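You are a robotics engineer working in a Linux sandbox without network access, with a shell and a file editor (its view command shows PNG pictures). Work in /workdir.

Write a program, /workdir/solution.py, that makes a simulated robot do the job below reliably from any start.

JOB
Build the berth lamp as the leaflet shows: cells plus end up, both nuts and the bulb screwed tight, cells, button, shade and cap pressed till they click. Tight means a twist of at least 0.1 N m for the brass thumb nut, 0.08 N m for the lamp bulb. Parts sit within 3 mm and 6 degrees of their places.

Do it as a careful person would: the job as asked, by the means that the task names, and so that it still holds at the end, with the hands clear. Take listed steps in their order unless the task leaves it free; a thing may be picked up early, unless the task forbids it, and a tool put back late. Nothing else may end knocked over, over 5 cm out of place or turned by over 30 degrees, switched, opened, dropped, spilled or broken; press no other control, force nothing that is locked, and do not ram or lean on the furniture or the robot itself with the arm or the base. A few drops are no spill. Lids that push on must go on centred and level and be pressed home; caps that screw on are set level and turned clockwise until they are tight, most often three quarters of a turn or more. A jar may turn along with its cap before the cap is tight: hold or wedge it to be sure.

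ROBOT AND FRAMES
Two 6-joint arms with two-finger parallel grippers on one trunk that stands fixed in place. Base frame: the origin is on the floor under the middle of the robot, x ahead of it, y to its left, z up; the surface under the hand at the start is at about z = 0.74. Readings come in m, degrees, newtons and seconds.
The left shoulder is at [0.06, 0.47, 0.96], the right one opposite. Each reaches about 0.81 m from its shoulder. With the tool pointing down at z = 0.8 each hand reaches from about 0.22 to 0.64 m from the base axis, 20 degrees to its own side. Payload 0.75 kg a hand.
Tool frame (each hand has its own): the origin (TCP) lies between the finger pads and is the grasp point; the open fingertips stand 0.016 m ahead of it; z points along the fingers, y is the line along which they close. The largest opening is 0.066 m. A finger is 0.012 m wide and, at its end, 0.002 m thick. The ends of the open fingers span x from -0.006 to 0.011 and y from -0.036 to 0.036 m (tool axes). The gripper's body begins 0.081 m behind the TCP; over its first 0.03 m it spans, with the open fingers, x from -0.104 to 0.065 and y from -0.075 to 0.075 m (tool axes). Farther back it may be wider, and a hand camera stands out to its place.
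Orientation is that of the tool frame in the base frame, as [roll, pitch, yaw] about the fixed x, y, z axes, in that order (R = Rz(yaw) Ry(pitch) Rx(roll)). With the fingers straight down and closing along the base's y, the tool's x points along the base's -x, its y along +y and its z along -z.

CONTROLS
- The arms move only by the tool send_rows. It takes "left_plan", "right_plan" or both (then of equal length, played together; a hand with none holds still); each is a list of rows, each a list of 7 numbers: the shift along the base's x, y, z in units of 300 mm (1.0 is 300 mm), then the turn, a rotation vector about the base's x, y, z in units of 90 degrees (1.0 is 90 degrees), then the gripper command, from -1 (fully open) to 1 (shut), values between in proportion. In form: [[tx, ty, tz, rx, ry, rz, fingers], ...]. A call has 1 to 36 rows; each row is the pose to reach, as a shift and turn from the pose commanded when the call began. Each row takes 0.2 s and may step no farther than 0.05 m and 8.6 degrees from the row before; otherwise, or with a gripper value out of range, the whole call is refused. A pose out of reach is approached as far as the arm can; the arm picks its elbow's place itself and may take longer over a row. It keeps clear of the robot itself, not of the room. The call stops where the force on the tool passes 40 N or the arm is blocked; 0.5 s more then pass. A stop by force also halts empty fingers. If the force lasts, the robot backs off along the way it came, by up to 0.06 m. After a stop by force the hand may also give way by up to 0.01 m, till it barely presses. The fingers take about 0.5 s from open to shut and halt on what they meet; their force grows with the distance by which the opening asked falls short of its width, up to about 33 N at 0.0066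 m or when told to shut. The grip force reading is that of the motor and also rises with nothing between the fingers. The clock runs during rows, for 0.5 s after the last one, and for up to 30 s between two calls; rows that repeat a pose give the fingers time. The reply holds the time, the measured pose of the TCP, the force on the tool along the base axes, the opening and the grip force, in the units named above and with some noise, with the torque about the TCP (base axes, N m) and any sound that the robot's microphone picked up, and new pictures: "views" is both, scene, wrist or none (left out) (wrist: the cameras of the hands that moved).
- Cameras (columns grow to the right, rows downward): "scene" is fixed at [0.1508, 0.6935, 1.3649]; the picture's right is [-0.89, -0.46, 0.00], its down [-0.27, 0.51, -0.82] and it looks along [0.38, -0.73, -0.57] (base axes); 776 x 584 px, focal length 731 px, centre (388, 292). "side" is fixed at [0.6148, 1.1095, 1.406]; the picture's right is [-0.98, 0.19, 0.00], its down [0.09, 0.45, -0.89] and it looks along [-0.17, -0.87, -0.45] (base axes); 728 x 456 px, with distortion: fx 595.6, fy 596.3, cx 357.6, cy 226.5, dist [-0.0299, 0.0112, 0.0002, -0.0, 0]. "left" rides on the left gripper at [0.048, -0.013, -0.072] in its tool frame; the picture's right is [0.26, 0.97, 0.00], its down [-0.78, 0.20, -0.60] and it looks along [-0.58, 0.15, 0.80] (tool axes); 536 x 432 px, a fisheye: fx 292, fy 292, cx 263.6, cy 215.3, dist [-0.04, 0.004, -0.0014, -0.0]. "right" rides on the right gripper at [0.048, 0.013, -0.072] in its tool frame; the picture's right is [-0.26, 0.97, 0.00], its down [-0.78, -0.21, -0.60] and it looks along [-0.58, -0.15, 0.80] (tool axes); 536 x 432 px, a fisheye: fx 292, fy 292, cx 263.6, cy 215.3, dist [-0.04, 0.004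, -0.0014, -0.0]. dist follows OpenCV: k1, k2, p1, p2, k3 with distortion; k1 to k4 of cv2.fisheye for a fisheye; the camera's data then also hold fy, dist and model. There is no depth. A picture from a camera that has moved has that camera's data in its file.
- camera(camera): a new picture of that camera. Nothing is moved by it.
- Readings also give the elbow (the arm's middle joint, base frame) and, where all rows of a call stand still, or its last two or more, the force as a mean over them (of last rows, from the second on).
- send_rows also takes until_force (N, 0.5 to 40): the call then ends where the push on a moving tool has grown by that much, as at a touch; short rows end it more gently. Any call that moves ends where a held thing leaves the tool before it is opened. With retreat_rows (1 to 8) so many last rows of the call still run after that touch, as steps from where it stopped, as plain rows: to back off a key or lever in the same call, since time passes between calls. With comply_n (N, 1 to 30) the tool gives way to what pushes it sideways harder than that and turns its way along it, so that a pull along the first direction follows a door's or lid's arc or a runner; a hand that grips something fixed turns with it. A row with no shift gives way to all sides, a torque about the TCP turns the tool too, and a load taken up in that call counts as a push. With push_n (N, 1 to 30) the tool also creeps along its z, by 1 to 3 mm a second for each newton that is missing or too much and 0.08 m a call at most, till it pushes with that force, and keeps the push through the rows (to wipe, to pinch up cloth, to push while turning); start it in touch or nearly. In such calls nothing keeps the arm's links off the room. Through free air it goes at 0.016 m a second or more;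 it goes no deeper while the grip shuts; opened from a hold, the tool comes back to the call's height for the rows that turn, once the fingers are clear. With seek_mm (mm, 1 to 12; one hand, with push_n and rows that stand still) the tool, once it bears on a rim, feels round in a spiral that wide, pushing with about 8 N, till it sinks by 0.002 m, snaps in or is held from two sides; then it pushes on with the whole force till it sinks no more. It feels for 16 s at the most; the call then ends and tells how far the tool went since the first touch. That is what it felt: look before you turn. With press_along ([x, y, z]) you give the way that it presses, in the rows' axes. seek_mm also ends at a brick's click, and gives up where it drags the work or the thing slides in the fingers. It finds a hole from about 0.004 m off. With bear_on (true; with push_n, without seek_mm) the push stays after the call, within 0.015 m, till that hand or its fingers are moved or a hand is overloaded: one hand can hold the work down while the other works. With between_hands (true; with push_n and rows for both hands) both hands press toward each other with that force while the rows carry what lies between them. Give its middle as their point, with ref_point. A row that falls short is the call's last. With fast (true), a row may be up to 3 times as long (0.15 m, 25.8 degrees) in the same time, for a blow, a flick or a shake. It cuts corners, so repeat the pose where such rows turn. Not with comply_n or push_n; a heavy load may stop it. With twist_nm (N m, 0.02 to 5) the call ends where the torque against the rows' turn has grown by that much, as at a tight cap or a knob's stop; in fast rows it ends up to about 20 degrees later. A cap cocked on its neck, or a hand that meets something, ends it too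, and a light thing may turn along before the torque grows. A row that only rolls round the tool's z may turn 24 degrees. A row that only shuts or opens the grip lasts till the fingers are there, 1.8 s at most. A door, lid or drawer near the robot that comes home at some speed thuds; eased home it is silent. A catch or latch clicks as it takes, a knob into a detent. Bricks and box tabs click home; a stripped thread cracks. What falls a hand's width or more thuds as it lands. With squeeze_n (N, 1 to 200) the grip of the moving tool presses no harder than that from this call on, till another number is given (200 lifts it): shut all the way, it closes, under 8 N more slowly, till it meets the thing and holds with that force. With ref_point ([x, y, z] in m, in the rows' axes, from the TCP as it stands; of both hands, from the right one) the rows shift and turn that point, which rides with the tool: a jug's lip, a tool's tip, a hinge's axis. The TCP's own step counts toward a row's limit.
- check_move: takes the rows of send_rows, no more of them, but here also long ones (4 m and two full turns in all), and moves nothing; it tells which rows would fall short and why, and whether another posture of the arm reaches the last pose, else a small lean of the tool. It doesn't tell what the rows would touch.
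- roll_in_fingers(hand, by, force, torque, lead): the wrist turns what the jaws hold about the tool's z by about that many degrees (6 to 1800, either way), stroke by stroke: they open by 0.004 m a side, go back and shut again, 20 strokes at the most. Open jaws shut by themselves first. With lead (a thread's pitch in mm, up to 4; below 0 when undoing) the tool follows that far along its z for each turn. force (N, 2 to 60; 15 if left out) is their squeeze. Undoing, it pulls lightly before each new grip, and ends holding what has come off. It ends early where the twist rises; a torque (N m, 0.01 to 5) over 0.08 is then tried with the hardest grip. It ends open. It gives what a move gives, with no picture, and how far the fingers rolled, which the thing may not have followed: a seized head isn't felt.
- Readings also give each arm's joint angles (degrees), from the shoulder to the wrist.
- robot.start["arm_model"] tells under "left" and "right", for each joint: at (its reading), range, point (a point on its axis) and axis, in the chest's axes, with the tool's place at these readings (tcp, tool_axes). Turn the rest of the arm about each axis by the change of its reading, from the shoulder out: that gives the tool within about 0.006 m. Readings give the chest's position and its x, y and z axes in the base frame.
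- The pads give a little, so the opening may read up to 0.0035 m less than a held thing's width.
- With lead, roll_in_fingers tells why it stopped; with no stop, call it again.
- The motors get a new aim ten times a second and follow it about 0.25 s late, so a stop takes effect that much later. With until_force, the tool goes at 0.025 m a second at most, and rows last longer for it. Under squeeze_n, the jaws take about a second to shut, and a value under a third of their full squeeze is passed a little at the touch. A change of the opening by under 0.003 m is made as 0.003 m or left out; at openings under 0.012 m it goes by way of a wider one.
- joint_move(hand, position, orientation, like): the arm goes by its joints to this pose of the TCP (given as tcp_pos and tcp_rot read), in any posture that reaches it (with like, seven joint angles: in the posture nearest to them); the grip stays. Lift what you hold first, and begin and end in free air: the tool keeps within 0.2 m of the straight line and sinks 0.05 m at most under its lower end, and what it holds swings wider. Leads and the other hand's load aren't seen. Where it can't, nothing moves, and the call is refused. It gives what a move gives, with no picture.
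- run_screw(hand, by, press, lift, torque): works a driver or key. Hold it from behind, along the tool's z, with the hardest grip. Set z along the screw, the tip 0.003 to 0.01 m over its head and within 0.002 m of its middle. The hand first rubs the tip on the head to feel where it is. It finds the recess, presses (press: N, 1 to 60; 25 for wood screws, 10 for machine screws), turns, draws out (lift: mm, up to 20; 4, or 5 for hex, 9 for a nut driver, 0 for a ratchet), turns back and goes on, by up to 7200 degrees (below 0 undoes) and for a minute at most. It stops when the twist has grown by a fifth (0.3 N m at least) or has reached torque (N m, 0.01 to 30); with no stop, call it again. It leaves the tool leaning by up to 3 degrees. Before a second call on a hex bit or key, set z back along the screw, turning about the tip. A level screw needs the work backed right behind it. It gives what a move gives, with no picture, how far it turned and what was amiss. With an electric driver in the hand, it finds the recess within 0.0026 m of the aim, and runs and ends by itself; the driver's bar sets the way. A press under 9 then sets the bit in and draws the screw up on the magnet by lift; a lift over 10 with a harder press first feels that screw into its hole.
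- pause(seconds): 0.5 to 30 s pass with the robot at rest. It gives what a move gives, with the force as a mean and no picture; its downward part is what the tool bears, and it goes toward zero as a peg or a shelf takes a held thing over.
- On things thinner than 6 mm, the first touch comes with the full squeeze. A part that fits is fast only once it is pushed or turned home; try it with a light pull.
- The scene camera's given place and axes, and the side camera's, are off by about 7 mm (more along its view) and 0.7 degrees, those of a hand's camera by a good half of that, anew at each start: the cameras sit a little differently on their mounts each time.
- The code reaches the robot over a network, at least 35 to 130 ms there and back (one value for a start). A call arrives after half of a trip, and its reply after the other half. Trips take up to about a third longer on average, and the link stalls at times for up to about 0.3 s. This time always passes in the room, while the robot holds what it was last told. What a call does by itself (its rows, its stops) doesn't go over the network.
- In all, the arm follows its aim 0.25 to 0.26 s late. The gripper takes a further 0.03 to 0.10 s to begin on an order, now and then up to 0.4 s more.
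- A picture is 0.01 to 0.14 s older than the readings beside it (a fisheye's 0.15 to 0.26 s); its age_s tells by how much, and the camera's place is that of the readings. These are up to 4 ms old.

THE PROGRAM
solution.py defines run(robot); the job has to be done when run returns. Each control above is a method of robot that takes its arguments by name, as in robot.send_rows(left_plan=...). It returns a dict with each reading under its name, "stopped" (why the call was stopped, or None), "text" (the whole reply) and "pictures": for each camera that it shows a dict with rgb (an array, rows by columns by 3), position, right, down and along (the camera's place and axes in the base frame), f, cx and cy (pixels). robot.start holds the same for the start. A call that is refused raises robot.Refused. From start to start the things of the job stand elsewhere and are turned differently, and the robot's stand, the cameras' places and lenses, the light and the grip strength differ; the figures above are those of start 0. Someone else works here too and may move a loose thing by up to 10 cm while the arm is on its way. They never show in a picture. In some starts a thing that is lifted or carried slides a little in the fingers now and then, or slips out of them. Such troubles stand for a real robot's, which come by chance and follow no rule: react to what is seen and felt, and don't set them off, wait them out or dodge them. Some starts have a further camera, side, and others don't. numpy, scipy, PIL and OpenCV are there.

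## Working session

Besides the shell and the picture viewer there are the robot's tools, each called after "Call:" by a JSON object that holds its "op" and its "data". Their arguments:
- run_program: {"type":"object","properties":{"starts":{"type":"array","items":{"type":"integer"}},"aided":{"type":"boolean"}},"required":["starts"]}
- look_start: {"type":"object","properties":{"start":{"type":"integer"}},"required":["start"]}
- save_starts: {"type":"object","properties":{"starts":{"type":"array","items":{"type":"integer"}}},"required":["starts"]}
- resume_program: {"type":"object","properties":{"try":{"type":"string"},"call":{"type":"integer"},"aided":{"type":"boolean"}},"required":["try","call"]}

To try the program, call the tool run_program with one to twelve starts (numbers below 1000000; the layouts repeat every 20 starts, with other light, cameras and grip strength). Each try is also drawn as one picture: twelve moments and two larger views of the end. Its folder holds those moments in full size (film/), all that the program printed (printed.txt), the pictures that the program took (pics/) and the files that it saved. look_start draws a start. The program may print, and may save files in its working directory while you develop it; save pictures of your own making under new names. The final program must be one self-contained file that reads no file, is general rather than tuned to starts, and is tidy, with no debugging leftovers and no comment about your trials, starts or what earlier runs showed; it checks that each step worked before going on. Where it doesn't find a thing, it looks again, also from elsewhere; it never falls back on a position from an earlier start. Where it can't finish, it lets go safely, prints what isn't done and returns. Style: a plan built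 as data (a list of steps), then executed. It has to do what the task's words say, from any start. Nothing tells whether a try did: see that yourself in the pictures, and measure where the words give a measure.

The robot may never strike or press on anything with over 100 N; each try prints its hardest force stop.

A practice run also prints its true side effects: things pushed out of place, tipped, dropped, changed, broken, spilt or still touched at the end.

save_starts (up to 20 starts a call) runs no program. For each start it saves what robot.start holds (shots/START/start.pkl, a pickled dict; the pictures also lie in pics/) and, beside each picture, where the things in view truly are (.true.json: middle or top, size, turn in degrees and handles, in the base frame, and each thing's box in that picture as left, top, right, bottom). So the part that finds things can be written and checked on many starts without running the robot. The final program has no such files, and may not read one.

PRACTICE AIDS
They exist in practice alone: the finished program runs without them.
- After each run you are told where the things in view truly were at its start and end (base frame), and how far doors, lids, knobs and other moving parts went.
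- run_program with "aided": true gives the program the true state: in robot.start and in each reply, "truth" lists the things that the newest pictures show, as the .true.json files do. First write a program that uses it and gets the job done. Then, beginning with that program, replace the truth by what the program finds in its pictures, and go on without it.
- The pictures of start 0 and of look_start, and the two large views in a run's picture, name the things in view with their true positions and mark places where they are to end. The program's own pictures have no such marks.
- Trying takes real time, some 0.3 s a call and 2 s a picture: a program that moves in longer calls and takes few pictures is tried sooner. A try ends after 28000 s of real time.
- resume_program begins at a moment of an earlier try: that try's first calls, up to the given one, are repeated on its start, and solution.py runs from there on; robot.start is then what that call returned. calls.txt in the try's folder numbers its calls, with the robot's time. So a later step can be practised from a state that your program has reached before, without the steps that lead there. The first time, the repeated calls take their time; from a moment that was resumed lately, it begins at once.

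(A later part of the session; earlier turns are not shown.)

```bash
cd /workdir; cat src/f_plan.py src/b_models.py src/z_dev.py; cat exp/e10.py exp/e12.py exp/e13.py
```

```text
# ---------------------------------------------------------------- room to move

FINGER_SKIN = {sign: np.vstack([solids[0].skin(9 * MM), solids[1].skin(30 * MM)]) for sign, solids in FINGERS.items()}
PALM_SKIN = skin(PALM, 24 * MM)
AMPLE = 0.02


def hand_pose(point, yaw=0.0, lean=0.0, toward=0.0):
    """The tool pointing down with its camera at azimuth yaw + 180, then leaning its fingers toward an azimuth."""
    return pose(point, about(2, toward) @ about(1, -lean) @ about(2, yaw - toward) @ about(1, np.pi))


def hand_skin(gap):
    """Points on the hand, and the margin that each should keep: the farther from the fingertips, the more."""
    points = np.vstack([*(FINGER_SKIN[sign] + sign * gap / 2 * EY for sign in FINGER_SKIN), PALM_SKIN])
    return points, 0.05 * (TIP[2] - points[:, 2])


def room(poses, points, margins, obstacles):
    """For each pose, how far these points stay from the obstacles beyond their margins, up to AMPLE.

    The obstacles are bodies, each with the distance that is to be kept from it on top of that.
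    """
    placed = (poses[:, None, :3, :3] @ points[..., None])[..., 0] + poses[:, None, :3, 3]
    least = np.full(placed.shape[:2], AMPLE)
    for body, berth in obstacles:
        distance = body.distance(placed.reshape(-1, 3), AMPLE + berth + margins.max()).reshape(least.shape)
        least = np.minimum(least, distance - margins - berth)
    return least.min(1)


def crowding(clearance):
    """A cost that grows as the room shrinks, and steeply once it is used up."""
    return np.exp(-np.maximum(clearance, 0) / (2 * MM)) + (np.minimum(clearance, 0) / (0.7 * MM)) ** 2


def lean_of(poses):
    return np.arccos(np.clip(-poses[..., 2, 2], -1, 1))


class Choice:
    """Tool poses in an array with a cost each. The room around one is reckoned only when it would be the best."""

    def __init__(self, arm, poses, costs, clearance):
        self.poses, self.clearance = poses, clearance
        self.costs = costs + strain(arm.posture(poses)) + strain(arm.posture(shifted(poses, 0.04 * EZ))) / 2
        self.costs[lean_of(poses) > 62 * DEG] = np.inf
        self.checked = ~np.isfinite(self.costs)

    def check(self, row):
        """Adds the crowding to the cheapest unchecked poses of a row; False if its best pose was checked already."""
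        if self.checked[row, self.costs[row].argmin()]:
            return False
        columns = np.argsort(np.where(self.checked[row], np.inf, self.costs[row]))[:8]
        columns = columns[~self.checked[row, columns]]
        self.costs[row, columns] += crowding(self.clearance(row, self.poses[row, columns]))
        self.checked[row, columns] = True
        return True

    def best(self, row):
        return self.poses[row, self.costs[row].argmin()]


def cheapest(*choices):
    """The row whose best poses cost least together, and that cost."""
    while True:
        totals = sum(choice.costs.min(1) for choice in choices)
        row = totals.argmin()
        if not any(choice.check(row) for choice in choices):
            return row, totals[row]


class Grip:
    """A way to hold a part: the tool's pose in the part's frame."""

    def __init__(self, at, width, cost):
        self.pose, self.width, self.cost = at, width, cost
        self.opening = min(width + 10 * MM, FULL_GAP)


def grips_of(kind, most_slant=175):
    """Grips across a part, at slants to its axis up to the given one; a small part may also be taken by its ends."""
    grips = []
    for (i, height), (j, depth) in itertools.product(enumerate(kind.heights), enumerate(kind.depths)):
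        for slant in np.arange(-most_slant, most_slant + 1, 5) * DEG:
            middle = TIP if slant else TIP - 2 * MM * EX
            at = pose(height * EZ, about(1, np.pi + slant)) @ pose(depth * EZ - middle)
            grips.append(Grip(at, kind.width, 0.3 * i + 0.3 * j))
    if kind in (CELL, NUT, BUTTON) and most_slant >= 90:
        for sign in (1, -1):
            at = pose(kind.middle, about(0, sign * np.pi / 2)) @ pose(3.5 * MM * EZ - TIP)
            grips.append(Grip(at, kind.height, 1.0))
    return grips


def spun(T, count=24):
    """The pose turned about its own z in even steps, beginning with its x as upright as can be."""
    up = T[2, :3] if abs(T[2, 2]) < 0.9 else EX
    return T @ pose(rotation=about(2, azimuth(up) + np.arange(count) * 2 * np.pi / count))


class Mover(Bench):
    """Plans the hands' poses and the ways between them."""

    def obstacles(self, arm, *apart):
        berths = {self.table: 0.3 * MM, self.board: 0.3 * MM, self.platform: 0.012}
        found = [(body, berths.get(body, 1.5 * MM if body in self.parts else 0.025)) for body in self.others(arm, *apart)]
        return found + ([(Body(SURROUNDINGS, self.board.pose), 0)] if self.board else [])

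    def clearance(self, arm, poses, gap, *apart, rise=0.0):
        """The room that the hand has at these poses, and on its way up from them."""
        obstacles = self.obstacles(arm, *apart)
        steps = np.arange(0, rise + 1e-6, 0.015)
        return np.min([room(shifted(poses, step * EZ), *hand_skin(gap), obstacles) for step in steps], 0)

    def park(self, arm):
        if not arm.parked:
            self.move(arm, hand_pose([0.28, 0.42 * arm.outward, 1.0]))
            arm.parked = True

    def travel(self, arm, T):
        """Goes to a pose, with the other arm out of the way."""
        self.park(next(other for other in self.arms if other is not arm))
        arm.parked = False
        self.move(arm, T)

    def move(self, arm, T):
        """Goes straight up till there is room, across by the joints as high as it takes, and straight down to a pose."""
        points, margins = hand_skin(arm.gap)
        if arm.held:
            points = np.vstack([points, apply(arm.in_hand, arm.held.kind.skin)])
            margins = np.r_[margins, np.zeros(len(arm.held.kind.skin))]
        obstacles = self.obstacles(arm)
        space = lambda postures: np.minimum(room(arm.calibration.tool(postures), points, margins, obstacles), 0.015)

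        def way_up(start):
            postures = arm.posture(shifted(start, np.arange(12)[:, None] * 0.01 * EZ))
            return postures[:1 + np.argmax(space(postures) - np.isinf(strain(postures)))]

        arm.regain_aim()
        up, down, ways = way_up(arm.tool), way_up(T)[::-1], []
        for rise in np.array([0, 4, 8, 14, 22, 32]) * DEG:
            corners, way = [up[-1], up[-1] - rise * LIFT, down[0] - rise * LIFT, down[0]], [up[-1]]
            for a, b in zip(corners, corners[1:]):
                count = int(np.ceil(np.abs((b - a) / [3.5, 3, 4, 7, 7, 7.5]).max() / DEG))
                way += [a + (b - a) * k / count for k in range(1, count + 1)] + [b] * int(rise > 0)
            least = space(np.linspace(way[:-1], way[1:], 4, endpoint=False).reshape(-1, 6)).min() if way[1:] else AMPLE
            ways.append((least, way))
            if least > space(np.array([up[-1], down[0]])).min() - 3 * MM:
                break
        arm.follow([*up[1:], *max(ways, key=lambda way: way[0])[1], *down[:-1], down[-1]])

    def viewpoint(self, arm, point, spot, along=None, lowest=0.0):
        """A pose that has a point at a spot of the tool's frame, seen aslant from above and, if given, along a line."""
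        angles = np.arange(0, 360, 20) * DEG
        yaw, lean, toward = (a.ravel() for a in np.meshgrid(angles, np.array([0, 15, 30, 42]) * DEG, angles))
        poses = hand_pose(point, yaw, lean, toward) @ pose(-np.asarray(spot, float))
        sight = unit(point - (poses @ arm.calibration.mount())[:, :3, 3])
        costs = (8 * (sight[:, 2] + 0.85)) ** 2 + lean + np.where(poses[:, 2, 3] < lowest, np.inf, 0)
        costs += 0.2 * np.abs(arm.posture(poses) - arm.q).max(1) - 0.3 * sight @ unit((self.board.place - point) * [1, 1, 0])
        if along is not None:
            costs += 6 * (sight @ np.cross(EZ, along)) ** 2
        choice = Choice(arm, poses[None], costs[None], lambda _, some: self.clearance(arm, some, FULL_GAP) - 0.01)
        if cheapest(choice)[1] > 30:
            raise Failed(f'the {arm.side} hand has no room to look from')
        return choice.best(0)

    def plan_move(self, arm, part, grips, goals, costs=0.0):
        """The best grip to take a part to one of these poses: its cost, the grip, and the tool's pose to take it."""
        holds = np.array([grip.pose for grip in grips])[:, None]
        spins = spun(part.pose)
        takes = spins @ holds
        clearance = lambda row, poses: self.clearance(arm, poses, grips[row].opening, part, rise=0.03)
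        take_costs = np.array([[grip.cost] for grip in grips]) + lean_of(takes) ** 2 + (takes[..., 2, 1] / 0.25) ** 2
        if part.kind.is_round:
            puts = goals @ holds
        else:
            puts = goals @ (inverse(part.pose) @ takes).reshape(-1, 1, 4, 4)
            takes, take_costs, grips = takes.reshape(-1, 1, 4, 4), take_costs.reshape(-1, 1), np.repeat(grips, len(spins))
        take = Choice(arm, takes, take_costs, clearance)
        put = Choice(arm, puts, costs + lean_of(puts) ** 2 + (puts[..., 2, 1] / 0.25) ** 2, clearance)
        row, cost = cheapest(take, put)
        return cost, grips[row], take.best(row)

    def plan_put(self, arm, goals, costs=0.0, wound=False):
        """The best of these poses for the part in hand, and its cost; if wound, one that leaves a long turn to the wrist."""
        puts = (goals @ inverse(arm.in_hand))[None]
        costs = costs + wound * (arm.posture(puts) @ arm.roll + np.pi)
        put = Choice(arm, puts, costs + lean_of(puts) ** 2 + (puts[..., 2, 1] / 0.25) ** 2,
                     lambda _, poses: self.clearance(arm, poses, arm.gap + 10 * MM, rise=0.03))
        return cheapest(put)[1], put.best(0) @ arm.in_hand


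# ---------------------------------------------------------------- models (mm)

TABLE_Z, BOARD_Z = 0.740, 0.752
TABLE = [block(640, 1100, -30, -12, MAT, (-180, 0)), *[block(110, 290, -30, -12, MAT, (195, y)) for y in (-405, 405)]]
RACK_HOLES = [(-80, 124), (-80, 160), (-80, 196)]
RING = (-80, -125)
BOARD_SIZE = np.array([0.25, 0.6])
BOARD_MODEL = [block(250, 600, -12, -0.4, WOOD), block(238.8, 589, -1, 0, GREY),
         block(26, 100, 0, 14, WOOD, RACK_HOLES[1], [rod(7.6, 3, 14, WOOD, hole) for hole in RACK_HOLES]),
         rod(15, 0, 13.5, WOOD, RING, [rod(7.5, 1, 13.5, WOOD, RING)])]

WELLS = [(26, 0), (0, 0), (-26, 0)]
POSTS = [(0, 40), (0, -40)]
PIN = (-77, 0)
FOOT_MODEL = [Lathe([(59, 0), (61.8, 2.5), (61.8, 16.8), (60.8, 18)], BLUE),
        rod(60.8, 18, 23.2, BLUE, bores=[rod(56.7, 18.05, 23.2, BLUE)]), rod(56.71, 17, 18.06, BLUE),
        block(36.5, 35, 0, 15.8, BLUE, (-73.25, 0)), rod(2.1, 15.8, 28, DARK, PIN),
        block(72, 20, 18, 26.2, DARK, bores=[rod(7.15, 18.2, 26.2, HOLE, well) for well in WELLS]),
        *[rod(4.66, 18, 58.8, BRASS, post) for post in POSTS], *[rod(2.5, 58.8, 72.8, BRASS, post) for post in POSTS]]

PLATE_MODEL = [prism([(a * x, b * y) for x, y in ((12, 48), (38, 12)) for a in (-1, 1) for b in (-1, 1)], 0, 2.8, GREEN,
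               [rod(3.1, 0, 2.8, HOLE, post) for post in POSTS]),
         rod(10.45, 2.8, 16.9, WHITE, bores=[rod(7.1, 4, 16.9, HOLE)])]
CELL_MODEL = [rod(6.95, 0, 0.5, STEEL), rod(6.95, 0.5, 37.6, GREEN), rod(6.95, 37.6, 48.4, WHITE), rod(2.7, 48.4, 50.2, STEEL)]
NUT_MODEL = [rod(7.2, 0, 3.6, BRASS, bores=[rod(2.7, 0, 3.6, HOLE)]),
             Lathe([(7.9, 3.6), (8.9, 4), (8.9, 21.7), (8.1, 24)], BRASS, bores=[rod(2.7, 3.6, 24, HOLE)])]
BULB_MODEL = [rod(6.75, 0, 15.4, STEEL),
              Lathe([(7.1, 15.4), (12.5, 21.5), (12.5, 45.1), (10.4, 49.9), (8.8, 52.6)], CREAM)]
BUTTON_MODEL = [Lathe([(9.9, 0), (9.9, 14.7), (9.2, 16)], DARK)]
SHADE_MODEL = [Lathe([(56, 0), (56, 81.5), (50.3, 95.6), (36.6, 105.7), (21, 110)], WHITE),
         rod(21, 110, 126, WHITE, bores=[rod(17.8, 111, 126, HOLE)])]
CAP_MODEL = [Lathe([(24.9, 0), (24.9, 15.2), (15, 19), (1, 21)], BLUE)]


def finger(sign):
    """A finger with its inner edge at y = 0: the wedge, and the knuckle that hides things from the camera."""
    wedge = [(-1.3, 0.08, 16.3), (8.8, 0.08, 16.3), (-1.3, 1.43, 16.3), (8.8, 1.43, 16.3),
             (15.4, 3.44, -18.7), (15.4, 18.3, -18.7), (-26.2, 6.9, -54.7), (-26.2, 16, -54.7)]
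    side = [(15, -17), (22, -21), (29, -27), (33, -37), (31, -47), (27, -81), (-24, -81), (-24, -55)]
    knuckle = [(x, y, z) for x, z in side for y in (0.096 * (16 - max(z, -55)), 27)]
    return [Hull([(x, sign * y, z) for x, y, z in corners], colour)
            for corners, colour in ((wedge, DARK), (knuckle, ANY))]


TIP = np.array([3.5, 0, 16.3]) * MM
FINGERS = {sign: finger(sign) for sign in (1, -1)}


def fingers(gap):
    return [solid.moved(sign * gap / 2 * EY) for sign in FINGERS for solid in FINGERS[sign]]


PALM = [block(50, 150, -110, -81, ANY), block(70, 76, -215, -110, ANY),
        Hull([(x, y, z) for x, z in ((25, -95), (40, -72), (58, -72), (65, -85), (50, -110)) for y in (-26, 26)], ANY),
        Hull([(x, y, z) for x, z in ((-25, -110), (-62, -79), (-104, -95), (-96, -125), (-55, -135))
              for y in (-22, 22)], ANY)]

PLATFORM = [block(400, 1400, 0, 835, ANY)]
SURROUNDINGS = [Hull([(x, y, z) for x, z in ((160, -12), (335, 255), (400, -12)) for y in (-310, 310)], ANY),
                Hull([(x, y, z) for x, y0, z in ((5, 420, -12), (70, 385, -12), (230, 385, -12), (60, 440, 135),
                                                 (200, 440, 135)) for y in (y0, 600)], ANY),
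                block(160, 200, -12, 70, ANY, (100, -510))]


class Kind:
    """A sort of part: its model, the material that gives it away, and how strongly that does so as a rule.

    A round part looks the same when turned about its axis; one that tumbles may lie on its side or its top.
    It is gripped across its width, at one of the heights and with the fingertips one of the depths beyond (mm).
    """

    def __init__(self, name, solids, colour, vivid, width=0, heights=(), depths=(), is_round=True, tumbles=False):
        self.name, self.solids, self.colour, self.vivid = name, solids, colour, vivid
        self.width, self.heights, self.depths = width * MM, np.array(heights) * MM, np.array(depths) * MM
        self.is_round, self.tumbles = is_round, tumbles
        self.skin = skin(solids, max(solid.reach for solid in solids) / 4)
        self.height = self.skin[:, 2].max()
        self.middle = EZ * (self.skin[:, 2].min() + self.height) / 2
        self.reach = np.linalg.norm(self.skin - self.middle, axis=1).max()

    def attitudes(self, count):
        """The ways in which it may rest, at count headings."""
        headings = about(2, np.arange(count) * 2 * np.pi / count)
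        upright = [np.eye(3)] if self.is_round else list(headings)
        return upright + ([about(1, np.pi), *(headings @ about(1, np.pi / 2))] if self.tumbles else [])

    def resting(self, attitude, x, y, floor):
        """Its pose with its middle above x, y and its lowest point on a floor."""
        offset = attitude @ self.middle
        return pose([x - offset[0], y - offset[1], floor - (self.skin @ attitude[2]).min()], attitude)


BOARD = Kind('parts board', BOARD_MODEL, GREY, 2.0, is_round=False)
FOOT = Kind('lamp foot', FOOT_MODEL, BLUE, 2.0, 20.8, is_round=False)
PLATE = Kind('contact plate', PLATE_MODEL, GREEN, 1.9, 20.9, [11], [5, 3], is_round=False)
CAP = Kind('shade cap', CAP_MODEL, BLUE, 2.2, 49.8, [9], [5, 3])
SHADE = Kind('lamp shade', SHADE_MODEL, WHITE, 0.8, 42, [120], [5])
BULB = Kind('lamp bulb', BULB_MODEL, CREAM, 1.8, 25, [36], [8, 5], tumbles=True)
CELL = Kind('cell', CELL_MODEL, GREEN, 1.5, 13.9, [42, 34, 25], [7, 4.5, 3], tumbles=True)
BUTTON = Kind('button', BUTTON_MODEL, DARK, 1.5, 19.4, [10], [5, 3], tumbles=True)
NUT = Kind('thumb nut', NUT_MODEL, BRASS, 2.1, 17.6, [16, 12], [7, 4], tumbles=True)
STOCK = [FOOT, PLATE, CAP, SHADE, BULB, CELL, CELL, CELL, BUTTON, NUT, NUT]


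# ---------------------------------------------------------------- dev harness
import pickle, time, os, traceback
np.set_printoptions(precision=2, suppress=True, linewidth=200)
U = np.repeat([MM, DEG], 3)


class Recorder:
    def __init__(s, robot):
        s.robot, s.start, s.Refused, s.n, s.log, s.t = robot, robot.start, robot.Refused, 0, [], robot.start['time_s']
        s.truth = robot.start.get('truth')

    def __getattr__(s, name):
        def call(**a):
            s.n += 1
            r = getattr(s.robot, name)(**a)
            s.t = r.get('time_s', s.t); s.truth = r.get('truth') or s.truth
            s.log.append({**{k: v for k, v in r.items() if k not in ('pictures', 'truth')}, 'call': name, 'args': a, 'n': s.n})
            return r
        return call

    def __reduce__(s):
        return (int, (0,))


DETAIL = open('detail.txt', 'w')
def note(*a):
    print('[%d %.0fs]' % (REC.n, REC.t), *a, file=DETAIL, flush=True)
def say(*a):
    note(*a); print('[%d %.0fs]' % (REC.n, REC.t), *a)
def extras(r):
    return {k: v for k, v in r.items() if not k.startswith(('left_', 'right_', 'chest', 'left joints', 'right joints', 'truth', 'text', 'pictures', 'time_s', 'arm_model', 'stopped in')) and v is not None}
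def show(arm, tag):
    note(tag, arm.side, 'tcp', arm.tool[:3, 3] / MM, 'F', np.array(arm.reply[arm.side + '_contact_force']), 'gap %.1f' % (arm.gap / MM), extras(arm.reply))

FITS = []
_finely = Fit.finely
def finely(s, *a, **k):
    _finely(s, *a, **k)
    v = s.views[-1]
    FITS.append(dict(n=REC.n, pose=v.pose, grey=v.grey, share=s.share, hits=s.hits, edges=s.edges,
                     bodies=[(b.solids, b.pose) for b in s.bodies], others=[(b.solids, b.pose) for b in s.others],
                     riders=[(b.solids, b.pose) for b in v.riders]))
    return s
Fit.finely = finely


def plain(x):
    if isinstance(x, Solid):
        return {'class': type(x).__name__, **{k: plain(v) for k, v in vars(x).items()}}
    if isinstance(x, dict):
        return {k: plain(v) for k, v in x.items()}
    if isinstance(x, (list, tuple)):
        return type(x)(plain(v) for v in x)
    return x


import io
class Saver(pickle.Pickler):
    def persistent_id(s, o):
        if isinstance(o, Recorder): return 'REC'
        if isinstance(o, type) and globals().get(o.__name__) is o: return o.__name__
        return SHARED.get(id(o))
class Loader(pickle.Unpickler):
    def persistent_load(s, name): return REC if name == 'REC' else globals()[name]
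SHARED = {id(v): k for k, v in list(globals().items()) if k.isupper() and (isinstance(v, list) and v and isinstance(v[0], Solid) or type(v).__name__ == 'Kind')}
def dump(o, name):
    with open(name, 'wb') as f: Saver(f).dump(o)
def checkpoint(bench, tag):
    dump(bench, 'state_%d.pkl' % REC.n); note('CHECKPOINT', tag)
def resume(path):
    bench = Loader(open(path, 'rb')).load(); REC.n = int(path.split('_')[-1][:-4])
    if 'pose' in vars(bench.board):
        for p in bench.parts + [bench.board, bench.table, bench.platform]: p.seat = vars(p).pop('pose'); p.carrier = None
        bench.foot.solids = FOOT.solids
        for step in PLAN[:len(bench.built)]:
            p = Part(step.kind, bench.site(step) @ pose(step.home * EZ)); p.ride_on(bench.all_of(step.base)[0]); bench.parts.append(p)
        for a in bench.arms: a.as_taken = a.in_hand; a.roll = np.eye(6)[5] * a.chain.signs
    return bench
def true_things():
    T = {}
    for t in REC.truth or []: T[t['name'], tuple(t.get('centre', ()))] = t
    return [t for t in T.values() if 'yaw' in t]

MOVES = []
_learn = Friction.learn
def learn(s, aim, q, directions):
    MOVES.append((REC.n, id(s), aim, q, directions, s.state.copy(), aim - s.aim(q, directions))); _learn(s, aim, q, directions)
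Friction.learn = learn

LOOKS = {}
_picture = Bench.picture
def picture(s, arm):
    f = io.BytesIO(); Saver(f).dump(s); LOOKS[REC.n + 1] = (f.getvalue(), arm.side, true_things())
    v = _picture(s, arm); v.n = REC.n; return v
Bench.picture = picture

_register = Bench.register
def register(s, view, *a):
    before = view.arm.tool; f = _register(s, view, *a)
    note('   look', view.arm.side, 'share %.2f' % f.share, 'board %d/%d lamp %d/%d' % (f.hits[0], f.edges[0], f.hits[1:].sum(), f.edges[1:].sum()), 'corr', difference(view.arm.tool, before) / U, *(['foot', s.foot.place / MM, '%.1f' % (azimuth(s.foot.pose[:3, 0]) / DEG)] if s.foot else []))
    return f
Bench.register = register


_confirm = Bench.confirm
def confirm(s, part, view):
    before = part.pose; ok = _confirm(s, part, view); note('   confirm', ok, difference(part.pose, before) / U); return ok
Bench.confirm = confirm
_take_aim = Arm.take_aim
def take_aim(s, T, point, *a, **k):
    n = REC.n; ok = _take_aim(s, T, point, *a, **k)
    note('   aim', ok, 'tries', REC.n - n, difference(s.calibration.tool(s.lowered(point, apply(T, point)[2])) @ pose(point), T @ pose(point)) / U); return ok
Arm.take_aim = take_aim


_run = globals().get('experiment') or globals().get('run')
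def run(robot):
    global REC
    REC = Recorder(robot); t0 = time.process_time()
    try:
        (globals().get('experiment') or _run)(REC)
    except Exception:
        print(traceback.format_exc()[-900:]); note(traceback.format_exc())
    finally:
        pickle.dump(REC.log, open('log.pkl', 'wb')); dump(FITS, 'fits.pkl'); dump(MOVES, 'moves.pkl'); dump(LOOKS, 'looks.pkl'); note('cpu', time.process_time() - t0)


def truth_of(name):
    T = true_things(); f = [t for t in T if t['name'] == 'lamp foot']
    if not f: return []
    R = about(2, (f[0]['yaw'] + 90) * DEG); o = np.array(f[0]['centre']) * 1000 + R @ [15, 0, -37]
    return [(*((np.array(t['centre']) * 1000 - o) @ R).round().astype(int).tolist(), t['tilt'], int(t['yaw'])) for t in T if t['name'].endswith(name) and norm((np.array(t['centre']) * 1000 - o)[:2]) < 90]


def true_foot():
    return [(*(np.array(t['centre'][:2]) * 1000).round().astype(int).tolist(), int(t['yaw']) + 90, t['tilt']) for t in true_things() if t['name'] == 'lamp foot']
_twist = Arm.twist
def twist(s, angle, pitch, push, torque, *a):
    q, p = s.q, s.tool[:3, 3]; r = _twist(s, angle, pitch, push, torque, *a)
    note('   twist', r, 'at %.3f' % torque, 'turned %.1f of %.0f' % ((s.q - q) @ s.roll / DEG, angle / DEG), 'moved', (s.tool[:3, 3] - p) / MM, 'tq', s.reply[s.side + '_torque'][2], 'gap %.1f' % (s.gap / MM), s.reply.get('heard') or ''); return r
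Arm.twist = twist

def experiment(robot):
    b = Builder(robot); b.get_ready()
    for _ in range(3):
        try: b.fetch_foot(); break
        except Failed as e: say('FAILED', e)
    checkpoint(b, 'foot')
    for step in PLAN:
        for _ in range(2):
            try: b.mount(step); break
            except Failed as e:
                say('FAILED', e)
                if any(a.held for a in b.arms) or 'click' in str(e): return
        else: return
        checkpoint(b, 'done ' + step.name)
    for a in b.arms: b.park(a)

def experiment(robot):
    b = resume('/workdir/runs/013_start2/state_418.pkl')
    b.put_on(next(a for a in b.arms if a.held), PLAN[4])
    checkpoint(b, 'done left nut')
    for step in PLAN[5:8]:
        b.mount(step)
        checkpoint(b, 'done ' + step.name)

def experiment(robot):
    b = resume('/workdir/runs/016_start2/state_526.pkl'); REC.n = 576
    arm = b.arms[0]; step = PLAN[4]; part = [p for p in b.parts if p.kind is NUT and p.carrier][0]
    part.pose = b.site(step) @ pose(0.0628 * EZ)
    arm.read(robot.start); arm.lose_aim(); arm.regain_aim(); b.touched(2)
    b.measure(arm, step, part)
    rate = arm.chain.rates(arm.q)[2, 1]
    aim = arm.friction.aim(arm.q, LIFT) - LIFT * rate * 1.5 / STIFFNESS[1]
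    for k in range(1, 30):
        if not arm.send([aim + arm.roll * (11 * k - 5) * DEG] + [aim + arm.roll * 11 * k * DEG] * 3): note(arm.reply['stopped']); break
        note('step', k * 11, 'q6 %.2f' % (arm.q @ arm.roll / DEG), 'lag %.2f' % ((arm.aim - arm.q) @ arm.roll / DEG), 'tq', arm.reply[arm.side + '_torque'], 'F', arm.reply[arm.side + '_contact_force'], 'gap %.1f' % (arm.gap / MM), arm.tool[:3, 3] / MM, arm.reply.get('heard'))
        b.touched(1); b.measure(arm, step, part)
        if arm.gap < 0.01: break
```

View /workdir/start0/pics/000_scene.png

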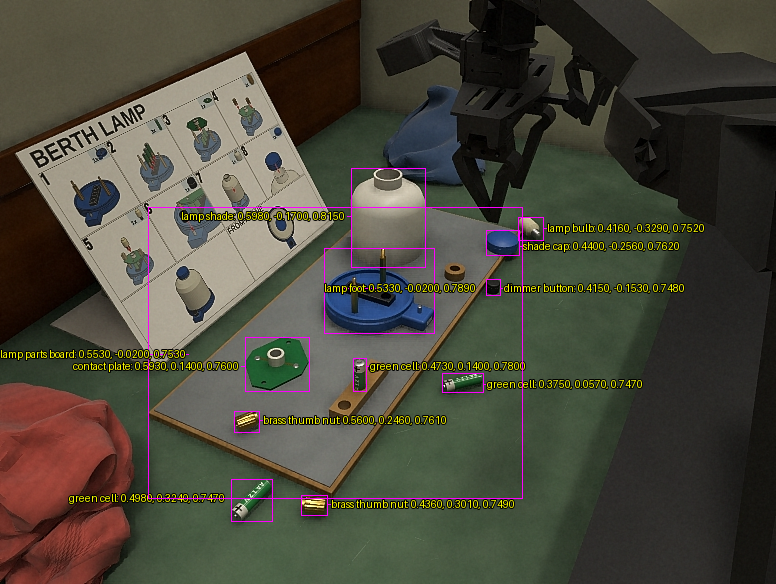

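```bash
cd /workdir; cat src/c_view.py; grep -n "^def \|^class \|    def " src/a_geom.py; sed -n '/^class Body/,/^def cast/p' src/a_geom.py
```

```text
# ---------------------------------------------------------------- pictures

def colour_features(rgb):
    """Red and blue against green, and brightness against the board's grey, all as logarithms."""
    logs = np.log(np.maximum(rgb, 0) + 0.06)
    return np.stack([logs[..., 0] - logs[..., 1], logs[..., 2] - logs[..., 1], logs.max(-1)], -1)


def palette_table():
    """How well each of 64 by 64 by 64 white-balanced colours suits each material, and then its absence (0 to 1)."""
    levels = (np.arange(64, dtype=np.float32) / 44) ** 2
    features = colour_features(np.stack(np.meshgrid(levels, levels, levels, indexing='ij'), -1).reshape(-1, 3))
    odds = np.zeros((ANY + 1, len(features)), np.float32)
    for colour, middle, scatter in PALETTE:
        away = (((features - np.float32(middle)) / np.float32(scatter)) ** 2).sum(1)
        np.maximum(odds[colour], 1 / (1 + (away / 7) ** 3), out=odds[colour])
    odds[ANY] = 1
    return np.vstack([odds, 1 - odds])


ODDS, ALL_BUT = palette_table(), ANY + 1


class View:
    """One picture with its lens and the camera's pose."""

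    def __init__(self, picture, grey=None):
        self.rgb = np.asarray(picture['rgb'], np.float32)
        self.size = np.array(self.rgb.shape[1::-1])
        self.focal = np.array([picture['f'], picture.get('fy', picture['f'])])
        self.middle = np.array([picture['cx'], picture['cy']])
        self.fisheye = picture.get('model') == 'fisheye'
        self.bend = np.asarray(picture.get('dist', [0, 0]), float)[:4 if self.fisheye else 2]
        axes = np.array([picture['right'], picture['down'], picture['along']]).T
        self.pose = pose(picture['position'], Rotation.from_matrix(axes).as_matrix())
        self.riders = []
        self.balance(np.array([1, 1.03, 1]) * (135 if self.fisheye else 112) if grey is None else grey)

    def balance(self, grey):
        self.grey = np.asarray(grey, np.float32)
        self.image = cv2.GaussianBlur(self.rgb, (0, 0), 0.6) / self.grey
        levels = np.minimum(np.sqrt(self.image) * 44 + 0.5, 63).astype(np.int32)
        self.codes = levels[..., 0] << 12 | levels[..., 1] << 6 | levels[..., 2]

    def grid(self, pitch):
        pixels = np.mgrid[pitch // 2:self.size[0]:pitch, pitch // 2:self.size[1]:pitch].reshape(2, -1).T
        return pixels[self.shows(pixels)]

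    def rebalance(self, bodies):
        """Sets the white balance by where the board's top and the table should show."""
        pixels = self.grid(14)
        colours = self.cast(bodies, pixels)[1]
        greys = self.rgb[pixels[:, 1], pixels[:, 0]] / np.where((colours == MAT)[:, None], MAT_TO_GREY, 1) + 1
        away = np.abs(colour_features(greys / self.grey) * [1, 1, 0.25]).max(1)
        usable = np.isin(colours, (GREY, MAT)) & (away < 0.15)
        if usable.sum() > 20:
            greys = greys[usable]
            self.balance(np.median(greys / greys[:, 1:2], 0) * np.median(greys[:, 1]))

    @property
    def eye(self):
        return self.pose[:3, 3]

    def stretch(self, r):
        return 1 + sum(k * r ** (2 * i + 2) for i, k in enumerate(self.bend))

    def project(self, points):
        local = apply(inverse(self.pose), points)
        off = np.hypot(local[..., 0], local[..., 1]) + 1e-12
        angle = np.minimum(np.arctan2(off, local[..., 2]), 1.4 if self.fisheye else 1.0)
        r = angle if self.fisheye else np.tan(angle)
        return local[..., :2] * (r * self.stretch(r) / off)[..., None] * self.focal + self.middle

    def rays(self, pixels):
        flat = (np.asarray(pixels, float) - self.middle) / self.focal
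        r = seen = np.linalg.norm(flat, axis=-1, keepdims=True) + 1e-12
        for _ in range(6):
            r = seen / self.stretch(r)
        angle = r if self.fisheye else np.arctan(r)
        return np.concatenate([flat / seen * np.sin(angle), np.cos(angle)], -1) @ self.pose[:3, :3].T

    def on_level(self, pixels, z):
        """Where the rays of these pixels pass the height z."""
        rays = self.rays(pixels)
        return self.eye + rays * ((z - self.eye[2]) / np.minimum(rays[..., 2:], -1e-3))

    def shows(self, pixels, margin=3):
        inside = ((pixels >= margin) & (pixels <= self.size - 1 - margin)).all(-1)
        if self.fisheye:
            inside &= np.linalg.norm(pixels - self.middle, axis=-1) < 1.05 * self.focal[0] - margin
        return inside

    def suits(self, pixels, colours):
        """How well the picture suits these materials at these pixels."""
        x, y = (np.clip(np.rint(pixels[..., k]), 0, self.size[k] - 1).astype(int) for k in (0, 1))
        return ODDS[colours, self.codes[y, x]]

    def cast(self, bodies, pixels):
        riders = [Body(rider.solids, self.pose @ rider.pose) for rider in self.riders]
        return cast(list(bodies) + riders, self.eye, self.rays(pixels))


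class Outline:
    """The edges of some bodies that a view should show, and the materials on their two sides."""

    SIDE = 1.3

    def __init__(self, view, bodies, others=(), spacing=6.0):
        self.view, self.bodies = view, bodies
        found = []
        for number, body in enumerate(bodies):
            eye = apply(inverse(body.pose), view.eye)
            nearest = max(min(norm(s.centre - eye) for s in body.solids), 0.05)
            p, t, keep, solid = solid_edges(body.solids, eye, max(spacing * nearest / view.focal[0], 1.2 * MM))
            found.append((apply(body.pose, p[keep]), t[keep] @ body.pose[:3, :3].T, np.full(keep.sum(), number),
                          solid[keep]))
        points, tangents, owner, solid = (np.concatenate(column) for column in zip(*found))
        pixels = view.project(points)
        along = view.project(points + 1e-4 * tangents) - pixels
        keep = view.shows(pixels, 4)
        points, pixels, owner, solid = points[keep], pixels[keep], owner[keep], solid[keep]
        normals = unit(along[keep]) @ np.array([[0, 1], [-1, 0]])
        distance = np.linalg.norm(points - view.eye, axis=1)
        sides = np.concatenate([pixels - self.SIDE * normals, pixels + self.SIDE * normals])
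        depth, colour, upward, met, which = (a.reshape(2, -1) for a in view.cast([*bodies, *others], sides))
        behind = depth > distance - 1.5 * MM - 4 * distance / view.focal[0]
        own = (which == solid) & (met == owner)
        seen = own.any(0) & (own | behind).all(0) & behind.any(0) & ~((colour == ANY) & (met >= 0)).any(0)
        colour = np.where(met < 0, ALL_BUT + colour[::-1], colour)
        rise = np.where(colour[0] == colour[1], np.round(upward[1] - upward[0]), 0)
        keep = seen & ((colour[0] != colour[1]) | (rise != 0))
        self.owner, self.normals = owner[keep], normals[keep]
        self.colours, self.rise = colour[:, keep], np.sign(rise[keep])
        self.local = points[keep]
        for number, body in enumerate(bodies):
            self.local[self.owner == number] = apply(inverse(body.pose), self.local[self.owner == number])

    def keep(self, index):
        self.owner, self.normals, self.rise = self.owner[index], self.normals[index], self.rise[index]
        self.local, self.colours = self.local[index], self.colours[:, index]

    def points(self):
        poses = np.array([body.pose for body in self.bodies])[self.owner]
        return np.einsum('nij,nj->ni', poses[:, :3, :3], self.local) + poses[:, :3, 3]

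    def linearise(self, movers):
        """The edge pixels, and how they move (x, y by 6 numbers a mover) as the movers are nudged."""
        points = self.points()
        pixels = self.view.project(points)
        slope = np.stack([self.view.project(points + 1e-5 * axis) - pixels for axis in np.eye(3)], -1) / 1e-5
        rates = np.zeros((len(points), 2, 6 * len(movers)))
        for k, mover in enumerate(movers):
            share = -np.ones(len(points)) if mover is self.view else np.array(
                [body.moves_with(mover) for body in self.bodies], float)[self.owner]
            lever = (points - mover.pose[:3, 3])[:, None]
            rates[:, :, 6 * k:6 * k + 6] = share[:, None, None] * np.concatenate([slope, np.cross(lever, slope)], -1)
        return pixels, rates

    def agreement(self, pixels, side):
        """How well the materials beside these pixels suit the edges."""
        before = self.view.suits(pixels - side * self.normals, self.colours[0])
        return before * self.view.suits(pixels + side * self.normals, self.colours[1])

    def search(self, pixels, reach, lenience=0.0):
        """Looks across each edge for the step between its materials: its offset and a trust in it.

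        A step between other colours gets the share lenience of the trust.
        """
        steps = np.arange(-reach - 2, reach + 2.01, 0.5)
        line = (pixels + steps[:, None, None] * self.normals).astype(np.float32)
        rgb = cv2.remap(self.view.image, line[..., 0], line[..., 1], cv2.INTER_LINEAR, borderMode=cv2.BORDER_REPLICATE)
        change = rgb[5:-3] - rgb[3:-5]
        slope = np.linalg.norm(change, axis=-1)
        contrast = slope / (0.15 + rgb[4:-4].max(-1))
        suits = self.view.suits(line[:-8], self.colours[0]) * self.view.suits(line[8:], self.colours[1])
        suits = np.maximum(suits, lenience) * (change.sum(-1) * self.rise >= 0)
        peak = (slope >= np.roll(slope, 1, 0)) & (slope >= np.roll(slope, -1, 0))
        peak[[0, -1]] = False
        trust = peak * suits * contrast ** 2 / (contrast ** 2 + 0.06 ** 2)
        best = (trust * np.sqrt(contrast) / (1 + (steps[4:-4, None] / reach) ** 2)).argmax(0)
        best, column = np.clip(best, 1, len(slope) - 2), np.arange(len(pixels))
        a, b, c = (slope[best + k, column] for k in (-1, 0, 1))
        fine = np.clip(0.5 * (a - c) / np.minimum(a - 2 * b + c, -1e-6), -0.5, 0.5)
        return steps[4:-4][best] + 0.5 * fine, trust[best, column]


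class Fit:
    """Nudges cameras and bodies till the bodies' edges lie on the pictures' edges.

    free maps each view or body that may move to the covariance of its pose.
    """

    EDGE_NOISE = 1.2

    def __init__(self, views, bodies, free, others=(), spacing=6.0):
        self.views, self.bodies, self.others, self.spacing = views, bodies, others, spacing
        self.movers = list(free)
        self.first = [mover.pose.copy() for mover in self.movers]
        self.prior = np.zeros((6 * len(free),) * 2)
        for k, covariance in enumerate(free.values()):
            self.prior[6 * k:6 * k + 6, 6 * k:6 * k + 6] = covariance + 1e-12 * np.eye(6)
        self.evidence = np.zeros_like(self.prior)
        self.hits, self.edges = np.zeros(len(bodies)), np.zeros(len(bodies))

    def outlines(self):
        outlines = [Outline(view, self.bodies, self.others, self.spacing) for view in self.views]
        return [outline for outline in outlines if len(outline.owner)]

    def offset(self):
        return np.concatenate([difference(m.pose, T) for m, T in zip(self.movers, self.first)])

    def nudge(self, step):
        for k, mover in enumerate(self.movers):
            mover.pose = nudged(mover.pose, step[6 * k:6 * k + 6])

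    def move_to(self, poses):
        for mover, T in zip(self.movers, poses):
            mover.pose = T

    def undo(self):
        self.move_to(self.first)

    def roughly(self, draws=700, rounds=5):
        """Draws poses from the prior, and again around the best ones, by the materials alone."""
        random = np.random.default_rng(1)
        samples = []
        for outline in self.outlines():
            outline.keep(random.permutation(np.flatnonzero(outline.rise == 0))[:250])
            samples.append((outline, *outline.linearise(self.movers)))
        if not sum(len(pixels) for _, pixels, _ in samples):
            return self
        root = np.linalg.cholesky(self.prior)
        elite = np.zeros((1, len(root)))
        for k in range(rounds):
            width = 1.2 * 0.5 ** k
            trials = elite[random.integers(len(elite), size=draws)] + width * random.normal(size=(draws, len(root)))
            trials = np.vstack([elite, trials])
            score = -0.3 * (trials ** 2).sum(1)
            for outline, pixels, rates in samples:
                moved = pixels + np.einsum('nij,mj->mni', rates @ root, trials, optimize=True)
                score += sum(outline.agreement(moved, side).sum(1) for side in (2, 2 + 8 * width / 1.2))
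            elite = trials[np.argsort(-score)[:12]]
        self.nudge(root @ elite[0])
        return self

    def finely(self, reaches=(8, 5, 3, 2), lenience=0.0):
        for k, reach in enumerate(reaches):
            if k % 2 == 0 or k == len(reaches) - 1:
                outlines = self.outlines()
            found = []
            for outline in outlines:
                pixels, rates = outline.linearise(self.movers)
                found.append((np.einsum('ni,nij->nj', outline.normals, rates),
                              *outline.search(pixels, reach, lenience), outline.owner))
            if not found:
                return self
            rows, offsets, trust, owner = map(np.concatenate, zip(*found))
            step, information = np.zeros(len(self.prior)), np.linalg.inv(self.prior)
            for scale in np.geomspace(reach, max(0.22 * reach, 0.5), 6):
                weight = trust / (1 + ((offsets - rows @ step) / scale) ** 2) ** 2
                self.evidence = (rows.T * weight) @ rows / self.EDGE_NOISE ** 2
                pull = (rows.T * weight) @ offsets / self.EDGE_NOISE ** 2 - information @ self.offset()
                step = np.linalg.solve(self.evidence + information, pull)
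            self.nudge(step)
        good = (trust > 0.25) & (np.abs(offsets - rows @ step) < 1.0)
        self.hits = np.bincount(owner, good, len(self.bodies))
        self.edges = np.bincount(owner, minlength=len(self.bodies))
        return self

    @property
    def share(self):
        """The share of the edges that the pictures confirm."""
        return self.hits.sum() / max(self.edges.sum(), 10)

    def covariance(self, mover):
        k = 6 * self.movers.index(mover)
        return np.linalg.inv(self.evidence + np.linalg.inv(self.prior))[k:k + 6, k:k + 6]
22:def unit(v):
27:def norm(v):
31:def turn(vector):
35:def turn_vector(matrix):
43:def turn_onto(a, b):
52:def angle_between(a, b):
56:def wrap(angle):
60:def heading(angle):
64:def azimuth(v):
68:def about(axis, angles):
79:def pose(position=(0, 0, 0), rotation=np.eye(3)):
85:def inverse(T):
89:def apply(T, points):
93:def shifted(T, by):
97:def nudged(T, step):
105:def difference(A, B):
110:def spread(shift, angle, axes=np.eye(3)):
116:def hinged(covariance, lever):
128:def slab_span(origin, direction, low, high):
134:class Solid:
135:    def moved(self, by):
141:class Lathe(Solid):
144:    def __init__(self, profile, colour, at=(0, 0), bores=()):
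153:    def span(self, origin, rays):
176:    def distance(self, points):
182:    def skin(self, spacing):
187:    def circle(self, r, z, spacing):
193:    def edges(self, eye, spacing):
212:def line_points(a, b, spacing, keep):
218:class Hull(Solid):
221:    def __init__(self, corners, colour, bores=()):
236:    def span(self, origin, rays):
244:    def distance(self, points):
247:    def skin(self, spacing):
254:    def edges(self, eye, spacing):
260:def rod(radius, low, high, colour, at=(0, 0), bores=()):
264:def prism(outline, low, high, colour, bores=()):
268:def block(length, width, low, high, colour, at=(0, 0), bores=()):
273:def solid_edges(solids, eye, spacing):
284:def cast(bodies, eye, rays):
310:class Body:
313:    def __init__(self, solids, at):
317:    def pose(self):
321:    def pose(self, T):
324:    def ride_on(self, carrier):
328:    def moves_with(self, other):
332:    def place(self):
335:    def distance(self, points, limit):
348:def skin(solids, spacing):
class Body:
    """Solids at a pose. A body that has a carrier moves with it, and its seat is its pose on that."""

    def __init__(self, solids, at):
        self.solids, self.seat, self.carrier = solids, at, None

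    @property
    def pose(self):
        return self.carrier.pose @ self.seat if self.carrier else self.seat

    @pose.setter
    def pose(self, T):
        self.seat = inverse(self.carrier.pose) @ T if self.carrier else T

    def ride_on(self, carrier):
        T, self.carrier = self.pose, carrier
        self.pose = T

    def moves_with(self, other):
        return self is other or bool(self.carrier) and self.carrier.moves_with(other)

    @property
    def place(self):
        return self.pose[:3, 3]

    def distance(self, points, limit):
        """How far points lie from the body, as far as that is under limit."""
        local, least = apply(inverse(self.pose), points), np.full(len(points), limit)
        for solid in self.solids:
            near = np.flatnonzero(((local - solid.centre) ** 2).sum(1) < (solid.reach + limit) ** 2)
            if len(near):
                distance = solid.distance(local[near])
                for bore in solid.bores:
                    distance = np.maximum(distance, bore.profile[0, 0] - np.hypot(*(local[near] - bore.at)[:, :2].T))
                least[near] = np.minimum(least[near], distance)
        return least


def skin(solids, spacing):
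    return np.vstack([solid.skin(spacing) for solid in solids])
```

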